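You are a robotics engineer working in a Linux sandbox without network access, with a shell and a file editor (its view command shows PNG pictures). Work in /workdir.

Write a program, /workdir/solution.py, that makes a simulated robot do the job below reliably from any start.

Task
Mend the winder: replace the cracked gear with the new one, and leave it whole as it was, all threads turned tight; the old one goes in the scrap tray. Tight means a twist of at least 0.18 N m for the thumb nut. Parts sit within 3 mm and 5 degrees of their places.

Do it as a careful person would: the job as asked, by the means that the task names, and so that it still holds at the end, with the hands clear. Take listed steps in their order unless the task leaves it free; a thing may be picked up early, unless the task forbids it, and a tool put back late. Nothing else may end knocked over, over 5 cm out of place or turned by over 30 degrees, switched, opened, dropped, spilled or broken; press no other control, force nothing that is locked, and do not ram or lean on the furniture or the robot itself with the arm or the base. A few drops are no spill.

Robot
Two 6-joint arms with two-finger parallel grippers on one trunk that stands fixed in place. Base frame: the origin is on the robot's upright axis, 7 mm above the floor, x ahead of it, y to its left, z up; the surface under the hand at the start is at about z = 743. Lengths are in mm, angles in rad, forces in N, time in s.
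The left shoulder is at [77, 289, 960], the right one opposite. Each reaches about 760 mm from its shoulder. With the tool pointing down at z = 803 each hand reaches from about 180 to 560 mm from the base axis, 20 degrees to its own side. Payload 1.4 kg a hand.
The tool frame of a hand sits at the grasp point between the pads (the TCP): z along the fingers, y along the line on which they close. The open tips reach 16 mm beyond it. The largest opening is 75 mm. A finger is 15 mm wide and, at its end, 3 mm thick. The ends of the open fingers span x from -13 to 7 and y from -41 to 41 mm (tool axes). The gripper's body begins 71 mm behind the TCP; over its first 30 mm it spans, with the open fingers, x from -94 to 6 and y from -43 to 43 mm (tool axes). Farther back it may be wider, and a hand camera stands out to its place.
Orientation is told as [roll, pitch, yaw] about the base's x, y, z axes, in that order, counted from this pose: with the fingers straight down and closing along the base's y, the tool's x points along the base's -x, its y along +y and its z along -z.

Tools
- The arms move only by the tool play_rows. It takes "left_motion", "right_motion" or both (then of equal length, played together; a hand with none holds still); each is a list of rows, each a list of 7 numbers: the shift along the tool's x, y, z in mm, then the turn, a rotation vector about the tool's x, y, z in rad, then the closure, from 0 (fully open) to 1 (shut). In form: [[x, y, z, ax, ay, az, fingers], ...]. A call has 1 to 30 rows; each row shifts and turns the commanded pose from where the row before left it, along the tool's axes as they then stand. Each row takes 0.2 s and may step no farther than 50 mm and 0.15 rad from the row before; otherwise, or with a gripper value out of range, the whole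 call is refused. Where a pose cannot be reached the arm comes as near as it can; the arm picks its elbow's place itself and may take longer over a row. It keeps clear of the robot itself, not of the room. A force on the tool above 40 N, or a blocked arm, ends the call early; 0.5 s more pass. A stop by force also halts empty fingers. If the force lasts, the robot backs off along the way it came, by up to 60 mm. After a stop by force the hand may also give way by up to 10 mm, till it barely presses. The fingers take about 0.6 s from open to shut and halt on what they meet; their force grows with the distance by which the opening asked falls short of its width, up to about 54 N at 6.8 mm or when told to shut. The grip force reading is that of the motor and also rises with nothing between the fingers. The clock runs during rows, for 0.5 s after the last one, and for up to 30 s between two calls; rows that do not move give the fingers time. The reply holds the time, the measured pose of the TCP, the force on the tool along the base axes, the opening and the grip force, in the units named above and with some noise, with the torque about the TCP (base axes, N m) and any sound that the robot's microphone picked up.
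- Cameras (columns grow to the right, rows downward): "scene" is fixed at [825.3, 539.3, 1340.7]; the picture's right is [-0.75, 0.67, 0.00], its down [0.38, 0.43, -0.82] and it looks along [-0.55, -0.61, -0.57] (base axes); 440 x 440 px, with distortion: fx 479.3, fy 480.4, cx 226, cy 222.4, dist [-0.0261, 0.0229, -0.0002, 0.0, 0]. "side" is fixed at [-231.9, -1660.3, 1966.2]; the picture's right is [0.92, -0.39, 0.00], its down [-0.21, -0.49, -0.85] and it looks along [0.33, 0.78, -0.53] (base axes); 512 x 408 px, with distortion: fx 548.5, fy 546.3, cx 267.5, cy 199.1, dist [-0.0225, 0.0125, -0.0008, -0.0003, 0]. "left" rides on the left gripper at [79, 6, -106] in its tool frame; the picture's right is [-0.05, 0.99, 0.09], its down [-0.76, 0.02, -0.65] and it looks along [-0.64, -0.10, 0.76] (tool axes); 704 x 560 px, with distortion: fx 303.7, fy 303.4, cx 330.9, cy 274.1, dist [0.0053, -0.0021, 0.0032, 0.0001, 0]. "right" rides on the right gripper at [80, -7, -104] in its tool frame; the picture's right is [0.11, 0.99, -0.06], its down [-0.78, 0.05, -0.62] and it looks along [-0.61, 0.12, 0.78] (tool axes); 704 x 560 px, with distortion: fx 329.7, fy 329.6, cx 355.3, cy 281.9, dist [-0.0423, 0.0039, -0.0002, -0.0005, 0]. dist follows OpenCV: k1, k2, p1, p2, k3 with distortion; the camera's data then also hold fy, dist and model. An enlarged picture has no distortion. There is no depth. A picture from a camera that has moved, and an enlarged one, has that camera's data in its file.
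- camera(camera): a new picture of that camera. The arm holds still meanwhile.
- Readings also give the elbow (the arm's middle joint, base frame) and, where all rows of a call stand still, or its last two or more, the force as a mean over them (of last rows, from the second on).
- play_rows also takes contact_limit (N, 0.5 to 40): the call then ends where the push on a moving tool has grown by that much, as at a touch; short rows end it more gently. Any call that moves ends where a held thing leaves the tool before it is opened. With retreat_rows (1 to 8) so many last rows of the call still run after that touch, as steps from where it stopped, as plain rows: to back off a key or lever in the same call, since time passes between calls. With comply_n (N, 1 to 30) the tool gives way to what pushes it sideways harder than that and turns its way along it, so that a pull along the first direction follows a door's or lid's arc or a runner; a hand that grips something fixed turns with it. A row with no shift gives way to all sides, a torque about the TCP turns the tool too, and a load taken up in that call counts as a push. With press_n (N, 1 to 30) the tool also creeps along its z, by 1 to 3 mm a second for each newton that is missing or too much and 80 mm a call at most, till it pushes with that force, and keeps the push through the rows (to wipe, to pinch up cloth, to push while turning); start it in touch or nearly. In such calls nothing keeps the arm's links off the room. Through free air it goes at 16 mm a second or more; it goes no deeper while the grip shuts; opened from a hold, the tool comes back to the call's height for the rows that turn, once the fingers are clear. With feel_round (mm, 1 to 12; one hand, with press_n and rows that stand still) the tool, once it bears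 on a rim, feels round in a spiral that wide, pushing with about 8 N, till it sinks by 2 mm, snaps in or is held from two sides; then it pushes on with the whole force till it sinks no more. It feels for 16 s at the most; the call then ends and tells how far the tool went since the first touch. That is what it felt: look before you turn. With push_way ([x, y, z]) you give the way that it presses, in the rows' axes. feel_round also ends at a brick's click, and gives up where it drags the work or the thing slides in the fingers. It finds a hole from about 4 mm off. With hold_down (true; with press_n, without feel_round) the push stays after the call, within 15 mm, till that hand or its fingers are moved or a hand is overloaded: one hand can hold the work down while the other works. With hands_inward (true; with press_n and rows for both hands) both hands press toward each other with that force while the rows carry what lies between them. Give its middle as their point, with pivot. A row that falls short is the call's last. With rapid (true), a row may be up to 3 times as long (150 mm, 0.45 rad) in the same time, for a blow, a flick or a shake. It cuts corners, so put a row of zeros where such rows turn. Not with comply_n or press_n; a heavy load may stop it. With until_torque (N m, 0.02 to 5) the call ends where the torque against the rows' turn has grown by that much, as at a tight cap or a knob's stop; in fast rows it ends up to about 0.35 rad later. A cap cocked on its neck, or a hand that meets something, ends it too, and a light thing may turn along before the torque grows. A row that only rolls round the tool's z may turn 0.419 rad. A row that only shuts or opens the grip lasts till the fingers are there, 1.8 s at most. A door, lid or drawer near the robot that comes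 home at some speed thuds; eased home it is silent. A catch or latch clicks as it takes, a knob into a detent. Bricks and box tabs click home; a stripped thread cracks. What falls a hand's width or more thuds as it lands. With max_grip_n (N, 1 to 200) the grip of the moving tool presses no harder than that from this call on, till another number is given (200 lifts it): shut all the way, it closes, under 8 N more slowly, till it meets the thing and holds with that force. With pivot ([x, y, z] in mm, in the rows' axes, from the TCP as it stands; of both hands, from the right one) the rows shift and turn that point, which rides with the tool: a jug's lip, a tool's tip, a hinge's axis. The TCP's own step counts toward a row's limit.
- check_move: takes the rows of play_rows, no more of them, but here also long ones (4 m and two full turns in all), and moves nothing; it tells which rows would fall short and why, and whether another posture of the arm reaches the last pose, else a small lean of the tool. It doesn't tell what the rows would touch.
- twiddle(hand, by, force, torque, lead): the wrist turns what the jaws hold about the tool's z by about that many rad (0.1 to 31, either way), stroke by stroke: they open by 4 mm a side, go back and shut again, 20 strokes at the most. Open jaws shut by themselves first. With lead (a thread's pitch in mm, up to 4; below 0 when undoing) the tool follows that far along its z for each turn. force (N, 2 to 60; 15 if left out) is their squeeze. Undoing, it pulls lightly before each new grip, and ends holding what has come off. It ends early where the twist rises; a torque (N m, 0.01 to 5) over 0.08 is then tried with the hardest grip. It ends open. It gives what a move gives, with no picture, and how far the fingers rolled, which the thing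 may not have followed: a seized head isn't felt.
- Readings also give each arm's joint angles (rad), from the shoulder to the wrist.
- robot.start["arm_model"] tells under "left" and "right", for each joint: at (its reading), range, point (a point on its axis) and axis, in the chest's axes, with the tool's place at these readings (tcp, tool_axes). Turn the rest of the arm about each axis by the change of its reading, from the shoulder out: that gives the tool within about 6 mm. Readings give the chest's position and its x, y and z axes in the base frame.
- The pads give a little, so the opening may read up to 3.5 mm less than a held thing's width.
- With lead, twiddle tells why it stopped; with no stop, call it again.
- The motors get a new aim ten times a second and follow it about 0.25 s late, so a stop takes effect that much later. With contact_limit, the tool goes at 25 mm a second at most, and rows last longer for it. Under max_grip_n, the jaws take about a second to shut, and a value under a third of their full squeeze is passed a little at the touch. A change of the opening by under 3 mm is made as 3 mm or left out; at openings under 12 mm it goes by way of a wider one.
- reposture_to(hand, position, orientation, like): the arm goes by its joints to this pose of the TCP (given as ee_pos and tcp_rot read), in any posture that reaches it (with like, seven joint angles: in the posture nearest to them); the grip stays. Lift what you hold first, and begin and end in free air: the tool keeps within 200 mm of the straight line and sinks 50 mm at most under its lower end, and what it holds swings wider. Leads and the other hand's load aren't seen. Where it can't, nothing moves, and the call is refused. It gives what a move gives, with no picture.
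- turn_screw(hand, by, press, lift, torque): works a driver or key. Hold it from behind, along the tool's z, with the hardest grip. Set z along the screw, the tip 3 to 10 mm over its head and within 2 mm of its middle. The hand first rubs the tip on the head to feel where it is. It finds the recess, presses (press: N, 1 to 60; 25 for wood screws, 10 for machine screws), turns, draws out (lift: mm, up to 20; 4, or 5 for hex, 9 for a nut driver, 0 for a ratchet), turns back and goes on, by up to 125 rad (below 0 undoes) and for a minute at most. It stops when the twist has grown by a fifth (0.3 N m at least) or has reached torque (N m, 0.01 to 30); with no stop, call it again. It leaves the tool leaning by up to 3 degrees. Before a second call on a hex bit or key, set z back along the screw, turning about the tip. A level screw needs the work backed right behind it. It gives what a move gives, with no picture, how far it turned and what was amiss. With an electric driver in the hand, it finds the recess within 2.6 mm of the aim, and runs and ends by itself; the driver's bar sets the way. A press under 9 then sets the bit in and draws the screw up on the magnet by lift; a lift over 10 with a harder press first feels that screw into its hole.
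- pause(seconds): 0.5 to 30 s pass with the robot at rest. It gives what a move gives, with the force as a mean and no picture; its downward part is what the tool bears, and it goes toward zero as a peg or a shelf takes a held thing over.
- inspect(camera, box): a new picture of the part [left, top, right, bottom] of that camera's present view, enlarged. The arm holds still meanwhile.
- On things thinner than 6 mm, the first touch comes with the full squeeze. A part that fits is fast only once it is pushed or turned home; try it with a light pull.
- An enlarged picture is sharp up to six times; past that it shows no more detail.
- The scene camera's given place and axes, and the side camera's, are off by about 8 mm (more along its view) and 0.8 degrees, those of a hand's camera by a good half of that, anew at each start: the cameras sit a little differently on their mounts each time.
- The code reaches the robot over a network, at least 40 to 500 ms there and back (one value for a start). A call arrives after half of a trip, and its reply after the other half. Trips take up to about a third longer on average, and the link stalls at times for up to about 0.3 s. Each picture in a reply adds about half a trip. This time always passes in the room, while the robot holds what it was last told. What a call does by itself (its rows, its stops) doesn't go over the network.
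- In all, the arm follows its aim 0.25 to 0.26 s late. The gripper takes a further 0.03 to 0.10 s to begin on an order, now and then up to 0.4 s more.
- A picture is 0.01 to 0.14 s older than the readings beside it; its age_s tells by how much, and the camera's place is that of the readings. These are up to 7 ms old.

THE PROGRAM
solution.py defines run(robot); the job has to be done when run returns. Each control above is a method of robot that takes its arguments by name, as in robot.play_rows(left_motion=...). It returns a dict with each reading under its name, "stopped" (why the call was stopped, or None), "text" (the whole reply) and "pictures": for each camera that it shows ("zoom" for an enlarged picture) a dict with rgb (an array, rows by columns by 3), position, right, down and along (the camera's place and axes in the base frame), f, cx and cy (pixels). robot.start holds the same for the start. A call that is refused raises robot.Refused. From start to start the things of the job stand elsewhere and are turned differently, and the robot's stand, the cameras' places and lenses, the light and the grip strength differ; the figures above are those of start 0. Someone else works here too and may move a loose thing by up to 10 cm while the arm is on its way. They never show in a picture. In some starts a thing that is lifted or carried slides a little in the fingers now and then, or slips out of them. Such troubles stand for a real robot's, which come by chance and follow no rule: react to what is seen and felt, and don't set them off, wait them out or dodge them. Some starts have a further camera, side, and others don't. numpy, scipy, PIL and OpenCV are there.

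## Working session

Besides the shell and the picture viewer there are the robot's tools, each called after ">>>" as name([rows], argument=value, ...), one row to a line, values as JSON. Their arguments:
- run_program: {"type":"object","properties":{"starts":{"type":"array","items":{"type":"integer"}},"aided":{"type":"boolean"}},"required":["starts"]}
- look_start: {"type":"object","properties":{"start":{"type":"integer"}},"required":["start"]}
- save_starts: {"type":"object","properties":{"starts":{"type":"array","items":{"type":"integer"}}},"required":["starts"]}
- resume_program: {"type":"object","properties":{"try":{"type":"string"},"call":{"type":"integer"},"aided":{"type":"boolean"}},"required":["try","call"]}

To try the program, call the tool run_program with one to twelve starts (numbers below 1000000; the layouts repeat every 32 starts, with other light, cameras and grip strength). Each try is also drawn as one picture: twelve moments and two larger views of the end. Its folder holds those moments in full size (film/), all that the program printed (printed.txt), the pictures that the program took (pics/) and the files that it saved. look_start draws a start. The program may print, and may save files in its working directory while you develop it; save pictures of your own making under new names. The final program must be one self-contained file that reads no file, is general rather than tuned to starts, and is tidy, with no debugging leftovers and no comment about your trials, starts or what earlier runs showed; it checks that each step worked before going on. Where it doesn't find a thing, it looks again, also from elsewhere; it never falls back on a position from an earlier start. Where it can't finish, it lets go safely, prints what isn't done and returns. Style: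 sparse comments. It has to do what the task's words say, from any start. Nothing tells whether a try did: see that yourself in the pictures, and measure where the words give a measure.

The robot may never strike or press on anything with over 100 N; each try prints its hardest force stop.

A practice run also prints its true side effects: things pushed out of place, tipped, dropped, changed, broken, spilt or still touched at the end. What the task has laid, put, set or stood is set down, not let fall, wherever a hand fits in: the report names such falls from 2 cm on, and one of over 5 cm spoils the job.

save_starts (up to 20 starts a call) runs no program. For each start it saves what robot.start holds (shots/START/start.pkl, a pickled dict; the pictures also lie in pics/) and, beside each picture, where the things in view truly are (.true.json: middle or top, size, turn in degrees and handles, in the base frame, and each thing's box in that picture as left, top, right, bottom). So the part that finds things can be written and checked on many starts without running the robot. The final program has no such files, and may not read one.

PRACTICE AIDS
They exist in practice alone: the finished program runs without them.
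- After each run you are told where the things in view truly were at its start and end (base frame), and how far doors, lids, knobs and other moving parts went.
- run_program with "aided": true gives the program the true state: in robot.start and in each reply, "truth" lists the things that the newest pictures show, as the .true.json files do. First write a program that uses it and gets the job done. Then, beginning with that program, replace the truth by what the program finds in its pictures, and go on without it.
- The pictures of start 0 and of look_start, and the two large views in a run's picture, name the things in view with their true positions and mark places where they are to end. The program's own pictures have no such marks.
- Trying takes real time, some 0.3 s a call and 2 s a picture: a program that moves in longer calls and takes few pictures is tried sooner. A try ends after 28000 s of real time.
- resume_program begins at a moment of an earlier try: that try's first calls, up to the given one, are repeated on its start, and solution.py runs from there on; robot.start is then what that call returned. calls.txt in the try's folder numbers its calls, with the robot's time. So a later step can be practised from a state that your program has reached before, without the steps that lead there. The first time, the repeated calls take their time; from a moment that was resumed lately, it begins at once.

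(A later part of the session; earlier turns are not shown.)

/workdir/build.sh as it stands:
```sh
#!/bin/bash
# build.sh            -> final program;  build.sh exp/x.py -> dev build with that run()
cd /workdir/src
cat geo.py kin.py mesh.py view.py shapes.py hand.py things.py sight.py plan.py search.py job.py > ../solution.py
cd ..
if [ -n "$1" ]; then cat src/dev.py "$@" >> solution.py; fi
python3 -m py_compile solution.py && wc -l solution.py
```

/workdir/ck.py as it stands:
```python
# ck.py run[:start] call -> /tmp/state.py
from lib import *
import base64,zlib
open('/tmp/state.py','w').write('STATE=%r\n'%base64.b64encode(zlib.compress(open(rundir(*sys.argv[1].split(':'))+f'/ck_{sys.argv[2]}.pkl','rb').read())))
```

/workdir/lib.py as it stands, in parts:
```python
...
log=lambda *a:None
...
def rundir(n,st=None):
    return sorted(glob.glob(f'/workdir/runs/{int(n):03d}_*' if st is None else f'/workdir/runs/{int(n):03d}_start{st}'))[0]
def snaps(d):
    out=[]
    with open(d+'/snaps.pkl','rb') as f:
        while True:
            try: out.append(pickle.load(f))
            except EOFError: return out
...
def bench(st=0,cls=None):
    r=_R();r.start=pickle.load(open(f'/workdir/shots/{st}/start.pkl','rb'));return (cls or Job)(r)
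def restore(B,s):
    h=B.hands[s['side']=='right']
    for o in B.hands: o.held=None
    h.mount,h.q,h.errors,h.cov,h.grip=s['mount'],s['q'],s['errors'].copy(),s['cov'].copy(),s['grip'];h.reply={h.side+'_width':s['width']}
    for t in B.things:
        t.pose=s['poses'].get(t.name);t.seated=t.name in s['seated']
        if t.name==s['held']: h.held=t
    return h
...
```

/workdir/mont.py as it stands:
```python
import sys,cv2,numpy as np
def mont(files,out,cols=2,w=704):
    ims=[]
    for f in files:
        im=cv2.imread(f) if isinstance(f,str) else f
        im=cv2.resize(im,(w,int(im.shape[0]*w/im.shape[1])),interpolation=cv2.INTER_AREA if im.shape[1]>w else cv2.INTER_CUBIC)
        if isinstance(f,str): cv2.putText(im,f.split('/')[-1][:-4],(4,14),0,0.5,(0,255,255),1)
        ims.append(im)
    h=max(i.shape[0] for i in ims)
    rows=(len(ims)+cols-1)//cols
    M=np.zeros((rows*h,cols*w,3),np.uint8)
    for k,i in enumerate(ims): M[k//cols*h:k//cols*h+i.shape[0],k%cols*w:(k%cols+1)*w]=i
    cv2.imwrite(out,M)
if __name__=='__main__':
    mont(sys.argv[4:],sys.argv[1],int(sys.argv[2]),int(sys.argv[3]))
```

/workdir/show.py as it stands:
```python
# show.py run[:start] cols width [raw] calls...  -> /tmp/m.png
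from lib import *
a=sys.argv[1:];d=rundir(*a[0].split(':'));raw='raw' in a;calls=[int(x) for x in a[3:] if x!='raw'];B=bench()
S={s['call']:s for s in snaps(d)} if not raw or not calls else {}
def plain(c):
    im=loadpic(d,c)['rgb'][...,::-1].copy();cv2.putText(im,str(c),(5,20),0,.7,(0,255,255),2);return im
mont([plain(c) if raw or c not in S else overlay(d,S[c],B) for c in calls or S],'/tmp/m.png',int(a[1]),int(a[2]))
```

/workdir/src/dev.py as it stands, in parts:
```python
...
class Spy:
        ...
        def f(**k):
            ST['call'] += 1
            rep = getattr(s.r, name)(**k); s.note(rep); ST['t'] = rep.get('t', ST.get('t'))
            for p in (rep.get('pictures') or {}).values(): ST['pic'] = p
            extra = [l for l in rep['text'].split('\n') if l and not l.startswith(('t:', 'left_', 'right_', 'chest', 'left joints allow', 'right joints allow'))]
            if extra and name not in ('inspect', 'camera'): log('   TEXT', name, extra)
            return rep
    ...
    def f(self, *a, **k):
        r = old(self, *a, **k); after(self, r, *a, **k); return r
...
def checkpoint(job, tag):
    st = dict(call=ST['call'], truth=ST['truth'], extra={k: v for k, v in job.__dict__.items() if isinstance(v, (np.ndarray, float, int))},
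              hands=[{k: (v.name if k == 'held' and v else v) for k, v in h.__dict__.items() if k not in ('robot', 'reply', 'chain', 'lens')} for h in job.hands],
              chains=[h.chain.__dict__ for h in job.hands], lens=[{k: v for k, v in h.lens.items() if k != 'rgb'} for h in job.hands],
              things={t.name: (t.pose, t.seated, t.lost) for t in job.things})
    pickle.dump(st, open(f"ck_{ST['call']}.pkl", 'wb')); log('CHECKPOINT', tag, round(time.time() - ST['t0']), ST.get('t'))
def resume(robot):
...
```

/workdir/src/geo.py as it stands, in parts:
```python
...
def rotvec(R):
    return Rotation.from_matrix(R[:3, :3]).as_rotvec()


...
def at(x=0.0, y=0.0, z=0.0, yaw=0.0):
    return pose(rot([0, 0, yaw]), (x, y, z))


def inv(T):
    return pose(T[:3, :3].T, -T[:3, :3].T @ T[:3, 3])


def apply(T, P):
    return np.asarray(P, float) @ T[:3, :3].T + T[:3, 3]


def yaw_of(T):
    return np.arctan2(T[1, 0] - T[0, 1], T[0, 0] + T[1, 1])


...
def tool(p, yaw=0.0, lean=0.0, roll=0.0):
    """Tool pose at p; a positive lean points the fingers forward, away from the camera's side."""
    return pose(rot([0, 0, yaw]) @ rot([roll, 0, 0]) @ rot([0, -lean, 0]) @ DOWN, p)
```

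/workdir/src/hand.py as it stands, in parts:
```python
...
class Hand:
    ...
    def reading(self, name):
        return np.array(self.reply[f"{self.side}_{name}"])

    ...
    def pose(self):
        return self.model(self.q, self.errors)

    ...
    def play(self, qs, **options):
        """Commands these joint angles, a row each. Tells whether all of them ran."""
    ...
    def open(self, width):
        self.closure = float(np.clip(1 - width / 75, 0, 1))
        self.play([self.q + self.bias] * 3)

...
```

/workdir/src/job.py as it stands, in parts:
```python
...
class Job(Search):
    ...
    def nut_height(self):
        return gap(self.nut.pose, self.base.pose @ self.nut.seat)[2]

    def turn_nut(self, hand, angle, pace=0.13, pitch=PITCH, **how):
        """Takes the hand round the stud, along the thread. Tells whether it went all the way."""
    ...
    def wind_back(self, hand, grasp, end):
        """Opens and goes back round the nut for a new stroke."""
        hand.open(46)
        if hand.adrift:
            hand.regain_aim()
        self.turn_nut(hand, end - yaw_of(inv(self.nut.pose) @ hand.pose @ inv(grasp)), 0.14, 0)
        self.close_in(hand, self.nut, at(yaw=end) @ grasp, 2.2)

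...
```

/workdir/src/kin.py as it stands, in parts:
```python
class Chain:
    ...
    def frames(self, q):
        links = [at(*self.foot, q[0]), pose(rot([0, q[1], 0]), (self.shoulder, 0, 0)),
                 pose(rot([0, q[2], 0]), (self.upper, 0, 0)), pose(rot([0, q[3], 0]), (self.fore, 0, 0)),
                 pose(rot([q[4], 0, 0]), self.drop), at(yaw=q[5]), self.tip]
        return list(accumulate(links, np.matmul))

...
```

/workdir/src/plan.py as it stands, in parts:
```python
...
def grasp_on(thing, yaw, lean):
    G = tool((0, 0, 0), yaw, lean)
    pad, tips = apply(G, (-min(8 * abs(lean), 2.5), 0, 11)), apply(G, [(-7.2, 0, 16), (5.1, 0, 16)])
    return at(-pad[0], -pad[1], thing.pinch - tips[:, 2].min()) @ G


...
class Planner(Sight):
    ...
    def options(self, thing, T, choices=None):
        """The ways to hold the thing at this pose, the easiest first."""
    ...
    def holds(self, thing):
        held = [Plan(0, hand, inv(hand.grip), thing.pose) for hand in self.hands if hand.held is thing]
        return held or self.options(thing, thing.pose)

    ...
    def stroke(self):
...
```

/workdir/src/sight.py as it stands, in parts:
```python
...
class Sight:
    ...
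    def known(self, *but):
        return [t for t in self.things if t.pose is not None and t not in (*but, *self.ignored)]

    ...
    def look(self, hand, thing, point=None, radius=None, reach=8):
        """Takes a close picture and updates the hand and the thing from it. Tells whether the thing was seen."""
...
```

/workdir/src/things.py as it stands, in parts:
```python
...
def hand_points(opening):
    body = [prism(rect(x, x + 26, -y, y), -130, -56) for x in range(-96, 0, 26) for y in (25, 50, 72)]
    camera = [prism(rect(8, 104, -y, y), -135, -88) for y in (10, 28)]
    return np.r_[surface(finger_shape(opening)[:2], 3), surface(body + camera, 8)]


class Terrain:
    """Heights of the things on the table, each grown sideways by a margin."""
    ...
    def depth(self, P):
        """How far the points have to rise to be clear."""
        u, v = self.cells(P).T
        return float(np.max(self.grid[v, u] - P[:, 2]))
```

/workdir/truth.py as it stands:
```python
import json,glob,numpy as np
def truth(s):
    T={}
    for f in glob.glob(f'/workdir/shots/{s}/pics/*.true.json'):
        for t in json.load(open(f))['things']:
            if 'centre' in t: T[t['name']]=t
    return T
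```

View /tmp/m.png

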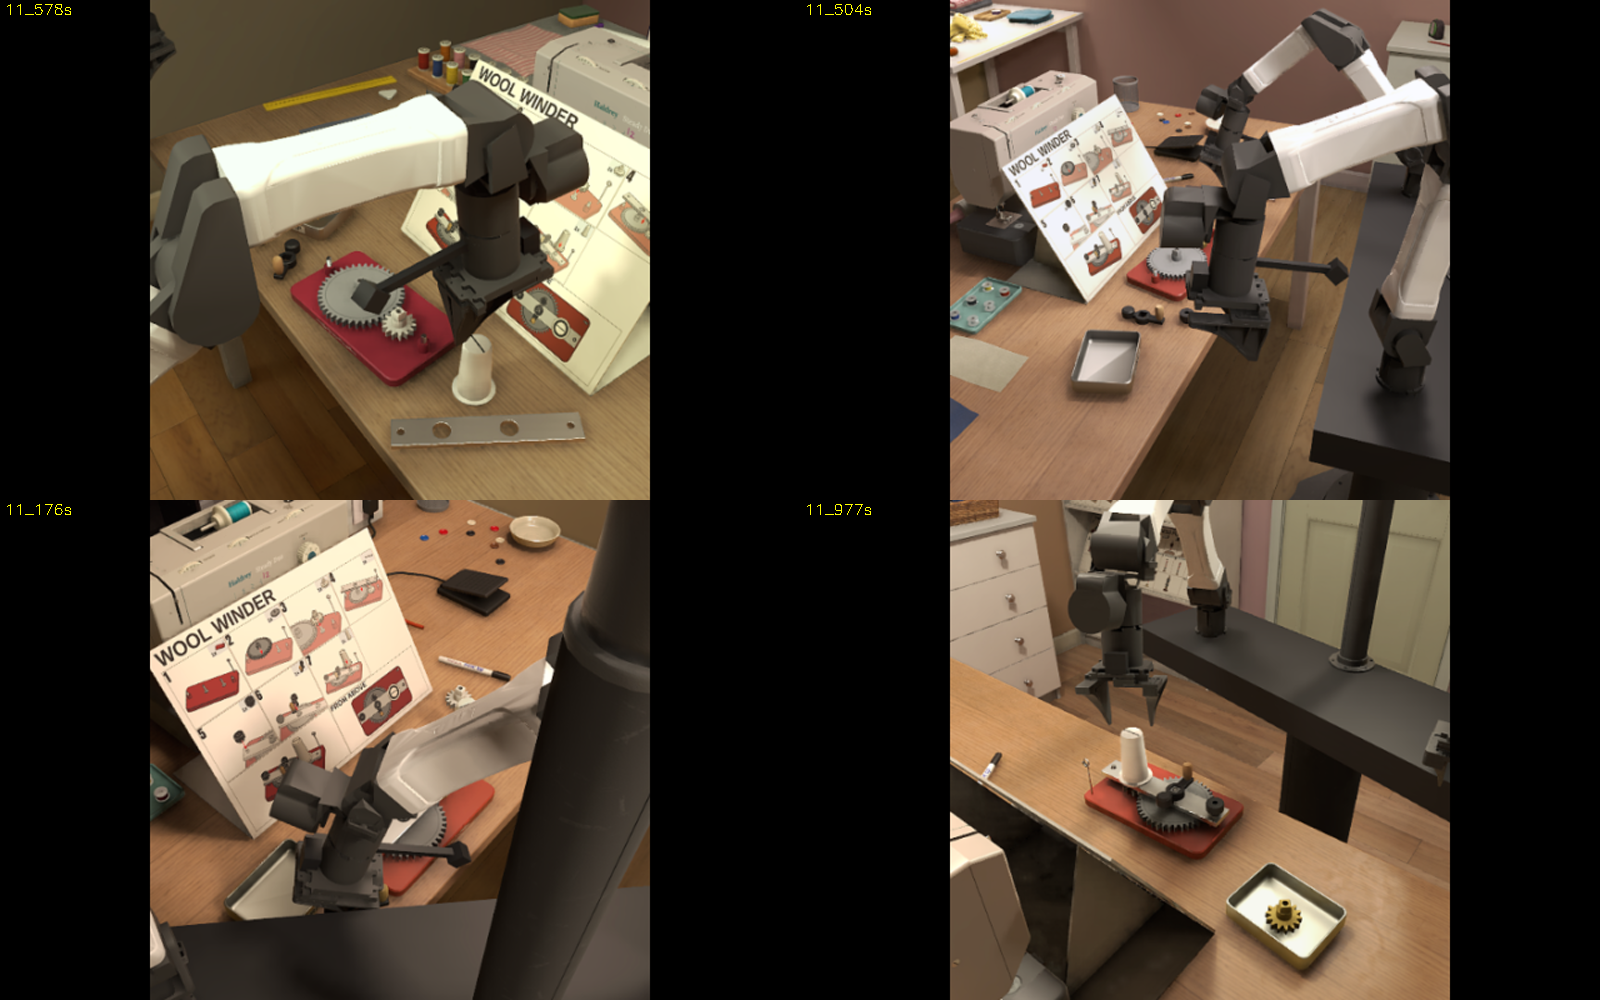

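```bash
cd /workdir && cat >> lib.py <<'E'
def from_ck(n,st,last=True):
    "bench restored from a run's last checkpoint and last snaps"
    d=rundir(n,st);B=bench(st%32);f=max(glob.glob(d+'/ck_*.pkl'),key=lambda f:int(f.split('_')[-1][:-4]));c=pickle.load(open(f,'rb'))
    B.__dict__.update(c['extra'])
    for h,x,ch in zip(B.hands,c['hands'],c['chains']): h.__dict__.update(x);h.held=None;h.chain.__dict__.update(ch)
    for s in snaps(d):
        if last is True or s['call']<=last: restore(B,s)
    return B
E
cat > /tmp/t.py <<'E'
from lib import *
B=from_ck(17,12);h=B.hands[1];print(h.chain.low,h.chain.high,h.chain.foot)
P=apply(h.pose,hand_points(29));print(h.pose[:3,3],h.q,P[np.argsort(P[:,0])[:3]],[T[:3,3] for T in h.chain.frames(h.q)])
B=from_ck(17,5);W=inv(B.base.pose)
for t in B.known():print(t.name,(W@t.pose)[:3,3],np.degrees(yaw_of(W@t.pose)))
H=B.holds(B.old);print(len(H),set(p.hand.side for p in H))
g=B.tray.pose@at(z=4);print(len(B.options(B.old,g)))
others=Terrain(B.known(B.old),B.table,6)
print(sorted([(round(others.depth(apply(g@grasp_on(B.old,y,l),hand_points(45))),1),round(y,1),l) for y in np.arange(24)*np.pi/12 for l in (0,.15,.3,.45)])[:20])
E
./py /tmp/t.py; grep -c . runs/017_start12/log.txt;  grep -n -B2 -A12 "MISHAP" runs/017_start12/log.txt | cut -c1-170 | head -30
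```

```text
[-2.58 -3.11  0.2  -2.87 -1.54 -2.06] [3.02 0.49 2.81 0.21 1.54 2.06] [  59.97 -300.01  960.  ]
[346.96  19.36 832.68] [ 0.85 -0.95  1.34 -0.67 -0.06 -0.28] [[211.27 -22.08 931.15]
 [213.29 -20.94 923.66]
 [214.57 -28.25 931.1 ]] [array([  59.97, -300.01,  960.  ]), array([  73.23, -285.06,  960.  ]), array([ 174.9 , -170.44, 1175.05]), array([ 329.59,    3.96, 1078.79]), array([ 343.22,   19.32, 1007.67]), array([ 343.22,   19.32, 1007.67]), array([345.41,  24.91, 835.75])]
winder [0. 0. 0.] 0.0
large gear [-27.   0.  20.] 0.3290977545880474
cracked gear [55.  0. 20.] 0.13409053336677623
new gear [235.13  72.82   0.33] 31.30177384041528
bridge [320.66  81.25  -0.67] -67.32080070096119
thumb nut [-148.86 -111.73    0.08] -90.8193180954357
crank [-196.4   -36.55   -0.37] 15.075631801379757
cone [200.48 -30.22  -0.48] -16.325825480662054
scrap tray [-330.34  222.77   -1.78] -169.62874239490418
leaflet [-10.88 120.91   0.  ] 9.532216446614536
81 {'left', 'right'}
0
[(-12.2, np.float64(4.7), 0.3), (-12.1, np.float64(1.0), 0), (-12.1, np.float64(1.0), 0.15), (-12.1, np.float64(1.3), 0), (-12.1, np.float64(4.7), 0.15), (-12.1, np.float64(4.7), 0.45), (-12.0, np.float64(0.8), 0), (-12.0, np.float64(0.8), 0.15), (-12.0, np.float64(1.3), 0.15), (-12.0, np.float64(5.0), 0.15), (-11.9, np.float64(1.6), 0), (-11.9, np.float64(1.6), 0.15), (-11.9, np.float64(1.6), 0.3), (-11.9, np.float64(1.6), 0.45), (-11.9, np.float64(3.4), 0.45), (-11.9, np.float64(4.7), 0), (-11.8, np.float64(3.1), 0.3), (-11.8, np.float64(3.1), 0.45), (-11.7, np.float64(2.9), 0.3), (-11.7, np.float64(2.9), 0.45)]
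45
36-[102] LOOK right crank True W 0.72 [-0.1 -0.1 -0.3 -0.1 -0.1 -0. ] M 0.58 [0.4 -0.9 0.7 0.4 0.5 -0.2] [-26.8 2.1 73.4] y0.1 t0.7 TRUE [-27 2 73] y0 t0
37-[103] TEXT play_rows ["right hand out of reach, approached as far as the arm can: row 10 (row 10: the arm would meet the robot's body; short by 11.0 mm and 0.035 rad)"
38:[103] MISHAP the right arm was stopped on its way
39-[106] TEXT play_rows ["right hand out of reach, approached as far as the arm can: row 1 (row 1: the arm would meet the robot's body; short by 6.0 mm and 0.017 rad)"]
40:[106] MISHAP the right arm was stopped on its way
41-[109] TEXT play_rows ["right hand out of reach, approached as far as the arm can: row 2 (row 2: the arm would meet the robot's body; short by 3.0 mm and 0.0 rad)"]
42:[109] MISHAP the right arm was stopped on its way
43-[112] TEXT play_rows ["right hand out of reach, approached as far as the arm can: row 2 (row 2: the arm would meet the robot's body; short by 9.0 mm and 0.017 rad)"]
44:[112] MISHAP the right arm was stopped on its way
45-[112] FAILED b.cone); P(job.park, job.crank); checkpoint(job, 'crank off') ~^^^^^^^^^^^^^^^^^^^^^ File "solution.py", line 1506, in persist return step(*things) File "
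```

```bash
cd /workdir && grep -h "recognise scrap" runs/017_start*/log.txt runs/015_start*/log.txt| cut -c1-100; head -30 runs/017_start12/log.txt | cut -c1-150; c=$(grep "recognise scrap" runs/017_start5/log.txt | head -1 | sed 's/\[\([0-9]*\)\].*/\1/'); ./py show.py 17:5 3 530 raw $((c-2)) $((c-1)) $c
```

```text
[23] recognise scrap tray 0.28 119.1871 [439.72 264.64 743.52]
[25] recognise scrap tray 0.81 120.974205 [438.67 274.26 743.75]
[23] recognise scrap tray 0.0 113.55155 [261.41 193.31 741.25]
[25] recognise scrap tray 0.0 113.33158 [261.43 193.29 741.21]
[27] recognise scrap tray 0.0 114.300354 [261.39 193.33 741.28]
[44] recognise scrap tray 0.57 132.26114 [261.17 193.66 741. ]
[46] recognise scrap tray 0.57 134.53029 [261.15 193.77 740.93]
[69] recognise scrap tray 0.14 115.2356 [242.27 210.86 741.17]
[72] recognise scrap tray 0.14 117.95928 [249.71 204.06 741.28]
[80] recognise scrap tray 0.86 130.94482 [261.03 193.13 743.59]
[25] recognise scrap tray 0.87 108.58551 [458.15 223.53 747.36]
[23] recognise scrap tray 0.85 119.43221 [497.25 219.53 756.82]
[25] recognise scrap tray 0.1 114.1857 [521.55 287.85 750.55]
[27] recognise scrap tray 0.1 114.740906 [521.55 287.85 750.56]
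[29] recognise scrap tray 0.39 94.933495 [797.05 207.83 748.69]
[44] recognise scrap tray 0.0 108.921 [509.56 271.08 749.58]
[46] recognise scrap tray 0.0 107.06849 [509.51 271.09 749.6 ]
[59] recognise scrap tray 0.17 110.49964 [522.09 287.54 751.44]
[62] recognise scrap tray 0.76 95.66983 [793.69 206.93 747.82]
[23] recognise scrap tray 0.88 94.91032 [293.9 156.33 746.16]
[8] LOOK left winder True W 0.78 [6.5 -12.3 5.2 -1.8 -1.1 0. ] [0. 0. 0.] y0.0 t0.0 TRUE [366 5 742] y-46 t0
[9] LOOK left winder True W 0.78 [0. -0.1 0. -0. -0. -0. ] [0. 0. 0.] y0.0 t0.0 TRUE [366 5 742] y-46 t0
[11] LOOK right winder True W 0.73 [11.9 -8.9 -1.6 -0.9 -1.5 -3.8] M 0.48 [2.8 -9.2 -0.1 -0.1 -0.1 6.8] [0. 0. 0.] y0.0 t0.0 TRUE [366 5 742] y-46 t0
[20] LOOK left winder True W 0.70 [-0.5 2.8 -0.6 -0. 0.1 0. ] M 0.14 [4.8 -15.3 0.4 -0.1 -0.1 3.4] [0. 0. 0.] y0.0 t0.0 TRUE [366 5 742] y-46 t0
[23] recognise scrap tray 0.0 113.55155 [261.41 193.31 741.25]
[25] recognise scrap tray 0.0 113.33158 [261.43 193.29 741.21]
[27] recognise scrap tray 0.0 114.300354 [261.39 193.33 741.28]
[41] LOOK right winder True W 0.69 [-0.2 3. 1.1 0.5 0.1 0.2] M 0.05 [12.5 -20.1 -0.2 -0.1 0.1 -6.3] [0. 0. 0.] y0.0 t0.0 TRUE [366 5 742] y-46 t0
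[44] recognise scrap tray 0.57 132.26114 [261.17 193.66 741. ]
[46] recognise scrap tray 0.57 134.53029 [261.15 193.77 740.93]
[51] CHECKPOINT survey 78 62.0
[53] LOOK right winder True W 0.74 [0.2 -0.5 -0.1 0.2 0.3 -0. ] M 0.05 [-9.8 -8.1 -0.2 0.1 0.1 11.8] [0. 0. 0.] y0.0 t0.0 TRUE [366 5 742] y-46 t0
[57] recognise new gear 0.57 110.05538 [614.64 -112.69 742.11]
[58] square [0.23 0.69 0.28 0.2 0.3 0.32 0.2 ]
[59] LOOK right winder True W 0.74 [0. -0. 0. 0.1 0.1 0.1] M 0.57 [0. 0.1 0.1 -0. -0. -0. ] [0. 0. 0.] y0.0 t0.0 TRUE [366 5 742] y-46 t0
[66] LOOK left winder True W 0.70 [0.2 0.8 1. -0.2 0.1 0. ] M 0.16 [49.9 -7.6 -1.3 -0.1 0.3 132.8] [0. 0. 0.] y0.0 t0.0 TRUE [366 5 742] y-46 t0
[69] recognise scrap tray 0.14 115.2356 [242.27 210.86 741.17]
[72] recognise scrap tray 0.14 117.95928 [249.71 204.06 741.28]
[77] LOOK right winder True W 0.81 [-2.2 -4.1 -3.2 -1.2 -0.2 0.5] M 0.05 [-60.9 -11.5 0. 0.1 0. 137.3] [0. 0. 0.] y0.0 t0.0 TRUE [366 5 742] y-46 t0
[80] recognise scrap tray 0.86 130.94482 [261.03 193.13 743.59]
[82] LOOK right cone True W 0.69 [-0.3 -2.8 0.1 -0.1 -0.1 -0.2] M 0.61 [-0.2 0.2 -0.1 -0. 0.1 1.5] [55. 0. 42.] y2.5 t0.0 TRUE [54 0 42] y0 t0
[82] reach miss [0.53 -4.12 56.11 -0.1 -0.05 -1.57]
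[84] LOOK right cone True W 0.71 [0.4 -0.6 -0.4 0. -0. -0. ] M 0.68 [-0.1 0.1 -0.1 -0.1 0.1 -2.3] [55. 0. 42.] y1.9 t0.0 TRUE [54 0 42] y0 t0
[84] reach miss [-1.22 -0.25 -1.08 -0.17 0.43 0.89]
[86] lift 0 [-1.5 -0.77 0.53 0.03 0.03 0.06]
[87] LOOK right cone True W 0.69 [-0.5 0.4 0.1 -0. 0. 0.2] M 0.66 [-0.1 0.2 0.4 -0.1 0.1 -1.5] [54.6 1.2 70.4] y0.5 t0.3 TRUE [54 2 70] y0 t0
[89] LOOK right cone True M 0.57 [-0. -0. -0. -0. 0. -0.2] [174.2 38.3 25.6] y-22.3 t0.6 TRUE [174 38 25] y-23 t1
[90] set down [1.8 0.47 2.04 0.14 -0.29 -0. ]
[91] LOOK right cone True M 0.70 [-0.3 -0.1 0. -0.1 0.2 0.5] [176.6 37.1 1.3] y-21.9 t0.1 TRUE [176 37 1] y-23 t0
[95] LOOK right cone True M 0.62 [1.3 1.3 -1.3 -0. 0.1 3.4] [176.5 39. 0. ] y-18.5 t0.1 TRUE [176 40 0] y-23 t0
```

View /tmp/m.png

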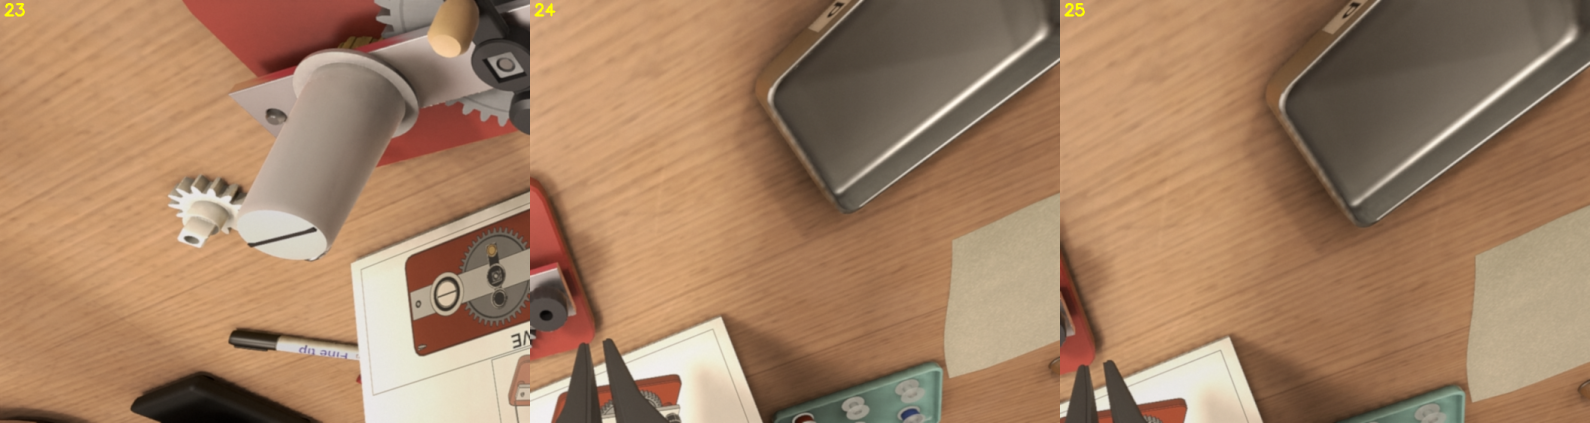

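```bash
cd /workdir && grep -E "NUT HEIGHT|turn" runs/017_start0/log.txt | tail -12 | cut -c1-150; ./py ck.py 17:0 353 && cat > exp/e14.py <<'E'
import traceback, re
def run(robot):
    job = resume(robot); nut = job.nut
    try:
        h = job.hands[1]
        for y, z, yaw, lean in [(100, 770, 1.0, 0.3), (100, 800, 1.0, 0.3), (100, 800, 2.0, 0.3), (100, 800, 0, 0), (100, 800, 1.57, 0), (100, 800, 3.0, 0), (100, 880, 0, 0), (100, 880, 1.57, 0), (-30, 760, 0, 0), (-30, 760, 1.57, 0), (-30, 830, 0, 0), (-30, 830, 1.57, 0), (-30, 950, 0, 0)]:
            T = h.aim; rows = []
            for x in range(300, 100, -8):
                G = tool((x, y, z), yaw, lean); D = inv(T) @ G; T = G
                rows.append([float(v) for v in (*D[:3, 3], *rotvec(D), 0.6)])
            text = robot.check_move(right_motion=rows)['text']; m = re.search(r'rows? (\d+)', text)
            x = 300 - 8 * (int(m.group(1)) - 1) if m else 0
            P = apply(tool((x, y, z), yaw, lean), hand_points(30))
            log(y, z, yaw, lean, x, P[P[:, 0].argmin()], text[:130])
        hand, grasp, low, high = job.stroke()
        for k in range(4):
            job.grasp(hand, nut, 10); log('force', hand.reading('finger_force'))
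            done = job.turn_nut(hand, low - high, pull=-1, until_torque=0.1)
            job.wind_back(hand, grasp, high); log('H', job.nut_height())
            if not done: break
        checkpoint(job, 'snug')
        job.grasp(hand, nut, 200); q0 = hand.q.copy(); log('force', hand.reading('finger_force'))
        for a in [*np.arange(0.01, 0.2, 0.01), *np.arange(0.2, 1.3, 0.05)]:
            hand.play([q0 + hand.bias - [0, 0, 0, 0, 0, a]] * 3)
            log('T', round(a, 2), ((hand.q - q0) * 1e3).round(), 'lag', round((a + hand.q[5] - q0[5]) * 1e3), hand.reading('ft_torque'), hand.reading('width'))
        job.look(hand, nut)
    except Exception: log('FAILED', traceback.format_exc()[-600:])
E
./build.sh /tmp/state.py exp/e14.py
```

```text
[331] turn -3.2 True [-0.87 -1.08 -0.8 ] 3.083 [-0.05 -0.06 0.04] [-1.3 0.5 0.4]
[333] turn 3.19 True [1.81 1.03 1.99] -3.091 [0.01 0.09 0.01] [4.7 -2.2 -0.1]
[336] NUT HEIGHT 3.019335261601327
[338] turn -3.2 True [-2.58 -5.09 -1.11] 3.084 [-0.05 -0.07 0.04] [3.1 -2.3 -0.5]
[340] turn 3.19 True [3.49 2.79 2.98] -3.098 [-0.05 0.03 -0.01] [1.2 -0.7 -0.2]
[343] NUT HEIGHT 2.526730068495908
[345] turn -3.2 True [-1.37 -2.62 -0.96] 3.091 [-0.14 -0.06 0.01] [1.7 -1.2 0.5]
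[347] turn 3.18 True [2.22 1.63 0.44] -3.101 [0.02 0.09 0. ] [2.6 -1.8 -0.9]
[348] NUT HEIGHT 2.5128765001234115
[350] turn -3.2 True [-0.74 -0.95 -0.67] 3.084 [0.02 -0.01 0. ] [1.6 -1.1 -0.3]
[352] turn 3.2 True [1.14 1.63 1.59] -3.083 [0.01 -0.04 -0.01] [-1. -0.2 -0.4]
[353] NUT HEIGHT 1.1986030564330576
1617 solution.py
```

>>> resume_program(try="017_start0", call=353, aided=true)

```text
start 0: the program ran to its end; ended at 966 s after 69 calls; force stops 0; side effects: winder nut is still touched; picture: runs/018_start0/film.png
truly, at the start (base frame, mm): wool winder base middle [425.0, -14.0, 788.0], turned -75.0 degrees; large gear middle [418.0, 13.0, 779.0], turned -75.0 degrees; new gear middle [520.0, -218.0, 759.0], turned -104.0 degrees; gear bridge middle [425.0, -14.0, 780.0], turned -75.0 degrees; crank middle [418.0, 12.0, 805.0], turned -75.0 degrees; winding cone middle [439.0, -67.0, 829.0], turned -75.0 degrees; thumb nut middle [399.0, 85.0, 794.0], turned -75.0 degrees; cracked gear middle [442.0, -66.0, 779.0], turned -75.0 degrees; scrap tray top [442.0, 270.0, 747.0], turned -85.0 degrees; scrap tray middle [442.0, 270.0, 757.0], turned -85.0 degrees; leaflet middle [659.0, 37.0, 876.0], turned -79.0 degrees; pen cap middle [578.0, -317.0, 750.0], turned -46.0 degrees; felt pen middle [622.0, -275.0, 749.0], turned -46.0 degrees; thread take-up lever middle [749.0, 173.0, 1015.0], slid to 0.0 (shut 0.0, open 34.0)
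truly, at the end (base frame, mm): wool winder base middle [335.0, 11.0, 789.0], turned -118.0 degrees; large gear middle [348.0, 34.0, 780.0], turned -117.0 degrees; new gear middle [310.0, -38.0, 779.0], turned -117.0 degrees; gear bridge middle [335.0, 11.0, 780.0], turned -118.0 degrees; crank middle [465.0, 161.0, 763.0], turned -98.0 degrees; winding cone middle [423.0, -222.0, 787.0], turned -112.0 degrees; thumb nut middle [383.0, 101.0, 795.0], turned -10.0 degrees; cracked gear middle [447.0, 273.0, 763.0], turned -40.0 degrees; scrap tray top [442.0, 270.0, 747.0], turned -85.0 degrees; scrap tray middle [442.0, 270.0, 757.0], turned -85.0 degrees; leaflet middle [659.0, 37.0, 876.0], turned -79.0 degrees; bobbin middle [679.0, 294.0, 753.0], turned -79.0 degrees; bobbin cover middle [750.0, 163.0, 815.0], slid to 0.0 (shut 0.0, open 32.0); empty bobbin middle [669.0, 341.0, 753.0], turned -79.0 degrees; pen cap middle [578.0, -317.0, 750.0], turned -46.0 degrees; bobbin middle [763.0, 165.0, 807.0], turned -79.0 degrees
truly, parts that move: thread take-up lever slides from 0 (shut) to 34 (open) mm: 0 at the start, 0 to 0 on the way, 0 at the end; stitch selector dial turns from 0 (shut) to 180 (open) degrees: 60 at the start, 60 to 60 on the way, 60 at the end; stitch length dial turns from 0 (shut) to 200 (open) degrees: 100 at the start, 100 to 100 on the way, 100 at the end; bobbin cover slides from 0 (shut) to 32 (open) mm: 0 at the start, 0 to 0 on the way, 0 at the end; sewing pedal turns from 0 (shut) to 12 (open) degrees: -0 at the start, -0 to -0 on the way, -0 at the end
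```

```bash
cd /workdir && cut -c1-210 runs/018*/log.txt
```

```text
[354] 100 770 1.0 0.3 228 [129.2 -2.05 868.24] right hand would fall short: row 10, 11, 12, 13, 14, 15, 16, 17, 18, 19, 20, 21, 22, 23, 24, 25 (row 10: the arm would meet the ro
[354] 100 800 1.0 0.3 212 [113.2 -2.05 898.24] right hand would fall short: row 12, 13, 14, 15, 16, 17, 18, 19, 20, 21, 22, 23, 24, 25 (row 12: the arm would meet the robot's bo
[354] 100 800 2.0 0.3 212 [115.25 138.38 881.87] right hand would fall short: row 12, 13, 14, 15, 16, 17, 18, 19, 20, 21, 22, 23, 24, 25 (row 12: the arm would meet the robot's bo
[354] 100 800 0 0 300 [196. 72. 935.] right hand would fall short: row 1, 2, 3, 4, 5, 6, 7, 8, 9, 10, 11, 12, 13, 18, 19, 20, 21, 22, 23, 24, 25 (row 1: the arm would m
[354] 100 800 1.57 0 204 [131.99 92.06 930. ] right hand would fall short: row 13, 14, 15, 16, 17, 18, 19, 20, 21, 22, 23, 24, 25 (row 13: the arm would meet the robot's body;
[354] 100 800 3.0 0 300 [194.8 42.27 930. ] right hand would fall short: row 1, 2, 3, 4, 5, 6, 7, 8, 9, 10, 11, 12, 13, 14, 15, 16, 17, 18, 19, 20, 21, 22, 23, 24, 25 (row 1:
[354] 100 880 0 0 300 [196. 72. 1015.] right hand would fall short: row 1, 2, 3, 4, 5, 6, 7, 8, 9, 10, 11, 12, 13, 14, 15, 16 (row 1: the arm would meet the other arm; s
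[354] 100 880 1.57 0 300 [227.99 92.06 1010. ] right hand would fall short: row 1, 2, 3, 4, 5, 6, 7, 8, 9, 10, 11, 12, 13, 14, 15, 16, 17, 18, 19, 20, 21, 22, 23, 24, 25 (row 1:
[354] -30 760 0 0 300 [196. -58. 895.] right hand would fall short: row 1, 2, 3, 4, 5, 6, 7, 8, 9, 10, 11, 12, 13, 14, 15, 16, 17, 18, 19, 20, 21, 22, 23, 24, 25 (row 1:
[354] -30 760 1.57 0 300 [227.99 -37.94 890. ] right hand would fall short: row 1, 2, 3, 4, 5, 6, 7, 8, 9, 10, 11, 12, 13, 14, 15, 16, 17, 18, 19, 20, 21, 22, 23, 24, 25 (row 1:
[354] -30 830 0 0 164 [60. -58. 965.] right hand would fall short: row 18, 19, 20, 21, 22, 23, 24, 25 (row 18: the arm would meet the robot's body; short by 7.0 mm and
[354] -30 830 1.57 0 196 [123.99 -37.94 960. ] right hand would fall short: row 14, 15, 16, 17, 18, 19, 20, 21, 22, 23, 24, 25 (row 14: the arm would meet the robot's body; shor
[354] -30 950 0 0 0 [-104. -58. 1085.] every row is in reach
[355] force 9.8
[356] turn -3.2 True [-2.48 -2.79 -1. ] 3.084 [0.05 0.05 -0.02] [0.9 -1.7 0.7]
[358] turn 3.2 True [2.56 3.14 0.68] -3.081 [0.03 0. -0.01] [0.1 -0.4 -0.1]
[359] LOOK left thumb nut True W 0.75 [-0.2 -0.7 0.1 -0. -0.1 -0.1] M 0.56 [-0.4 -0.6 0. -0.2 0.1 0.8] [-102. 0. 42.2] y0.0 t0.0 TRUE [-102 0 41] y167 t0
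[359] reach miss [1.26 0.87 0.76 1.03 0. 0.01]
[359] H 1.2441076954735308
[360] force 9.4
[361] TEXT play_rows ['stopped in row 8 (left hand): the torque grew by the amount asked; the commanded pose is now the measured one']
[361] turn -3.2 False [0.15 -1.06 -0.59] -0.635 [-0.2 -0.06 -0.24] [4. 0.2 1.3]
[364] turn 0.6 True [1.28 -0.31 1.82] 0.604 [0.04 0.02 -0.02] [2.3 -1.3 0.2]
[365] LOOK left thumb nut True W 0.74 [-0. 0.4 -0.1 0. -0. 0. ] M 0.56 [-0.1 -0.1 -0.7 0.1 -0.1 -0.3] [-102. 0. 41.5] y0.0 t0.0 TRUE [-102 0 41] y131 t0
[365] reach miss [1.6 -0.26 1.81 0.99 -0.14 0.14]
[365] H 0.4984781632707609
[365] CHECKPOINT snug 831 910.5
[366] force 53.8
[367] T 0.01 [-0. -0. 0. -0. -0. -1.] lag 9 [-0.06 -0.05 0.07] 27.0
[368] T 0.02 [0. -0. 0. 0. -0. -1.] lag 19 [-0.09 -0.19 0.1 ] 27.0
[369] T 0.03 [0. -0. 0. -0. -0. -3.] lag 27 [-0.05 -0.05 0.2 ] 27.0
[370] T 0.04 [-1. 0. -0. 0. -0. -5.] lag 35 [0.07 0.08 0.27] 27.0
[371] T 0.05 [0. 1. -1. 1. -0. -8.] lag 42 [0.1 0.1 0.25] 27.0
[372] T 0.06 [-1. 0. -1. 0. 2. -11.] lag 49 [0.17 0.1 0.27] 27.0
[373] T 0.07 [1. -0. 1. -4. -1. -25.] lag 45 [0.31 0.12 0.28] 27.0
[374] T 0.08 [-2. -0. 1. -4. 1. -30.] lag 50 [0.35 0.19 0.3 ] 27.0
[375] T 0.09 [-3. -1. 1. -6. 1. -39.] lag 51 [0.24 0.13 0.27] 27.0
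[376] T 0.1 [-1. -1. 1. -7. 1. -45.] lag 55 [0.31 0.1 0.32] 27.0
[377] T 0.11 [-2. -0. 0. -8. 1. -53.] lag 57 [0.22 0.03 0.34] 27.0
[378] T 0.12 [-2. -1. 1. -11. 0. -66.] lag 54 [0.39 0.18 0.36] 27.0
[379] T 0.13 [-1. -1. 1. -11. -0. -72.] lag 58 [0.21 0.08 0.34] 27.0
[380] T 0.14 [-1. 1. -1. -9. 0. -79.] lag 61 [0.36 0.15 0.37] 27.0
[381] T 0.15 [-0. 1. -1. -11. -0. -87.] lag 63 [0.47 0.33 0.36] 27.0
[382] T 0.16 [-0. -0. 1. -14. -1. -90.] lag 70 [0.61 0.52 0.36] 27.0
[383] T 0.17 [-0. 1. -1. -13. -1. -98.] lag 72 [0.49 0.68 0.34] 27.0
[384] T 0.18 [-1. 0. -1. -15. -1. -107.] lag 73 [0.45 0.63 0.38] 27.0
[385] T 0.19 [-2. 0. -1. -15. 0. -113.] lag 77 [0.44 0.67 0.38] 27.0
[386] T 0.2 [-1. -1. 1. -20. -1. -126.] lag 74 [0.47 0.68 0.44] 27.0
[387] T 0.25 [-1. 0. -1. -22. -2. -157.] lag 93 [0.97 0.97 0.47] 27.0
[388] T 0.3 [-2. 1. -3. -29. -6. -205.] lag 95 [1.04 1.02 0.47] 27.0
[389] T 0.35 [-3. 1. -3. -37. -11. -248.] lag 102 [1.02 1. 0.5 ] 27.0
[390] T 0.4 [-4. -0. -1. -46. -17. -299.] lag 101 [1.05 0.93 0.5 ] 27.0
[391] T 0.45 [-6. -0. -2. -52. -21. -342.] lag 108 [1. 0.89 0.51] 27.0
[392] T 0.5 [-8. 1. -5. -59. -27. -389.] lag 111 [1.02 0.8 0.56] 27.0
[393] T 0.55 [-11. 0. -4. -66. -31. -433.] lag 117 [1.05 0.83 0.53] 27.0
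[394] T 0.6 [-12. 0. -5. -71. -37. -481.] lag 119 [1.05 0.7 0.54] 27.4
[395] T 0.65 [-13. 1. -7. -42. -16. -562.] lag 88 [0.51 0.4 0.48] 27.4
[396] T 0.7 [-14. -1. -4. -50. -18. -586.] lag 114 [1.08 0.66 0.56] 27.4
[397] T 0.75 [-15. -1. -5. -54. -26. -636.] lag 114 [1.1 0.59 0.58] 27.4
[398] T 0.8 [-17. -0. -5. -60. -35. -681.] lag 119 [1.12 0.6 0.58] 27.4
[399] T 0.85 [-16. 0. -5. -47. -22. -742.] lag 108 [0.7 0.3 0.62] 27.4
[400] T 0.9 [-16. 1. -6. -50. -30. -786.] lag 114 [1.06 0.43 0.59] 27.4
[401] T 0.95 [-18. 1. -6. -54. -37. -829.] lag 121 [1.11 0.44 0.57] 27.4
[402] T 1.0 [-20. 1. -7. -58. -47. -874.] lag 126 [1.13 0.47 0.65] 27.4
[403] T 1.05 [-22. -1. -4. -53. -36. -936.] lag 114 [0.64 0.14 0.6 ] 27.4
[404] T 1.1 [-23. -0. -5. -55. -45. -973.] lag 127 [1.11 0.35 0.63] 27.4
[405] T 1.15 [-24. 1. -8. -55. -54. -1023.] lag 127 [1.06 0.22 0.67] 27.4
[406] T 1.2 [-27. -1. -4. -58. -57. -1067.] lag 133 [1. 0.21 0.63] 27.4
[407] T 1.25 [-26. 1. -7. -52. -53. -1123.] lag 127 [0.67 0.09 0.72] 27.4
[409] FAILED Traceback (most recent call last): File "solution.py", line 1616, in run job.look(hand, nut) ~~~~~~~~^^^^^^^^^^^ File "solution.py", line 1557, in f r = old(self, *a, **k); after(self, r, *a, **k);
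```

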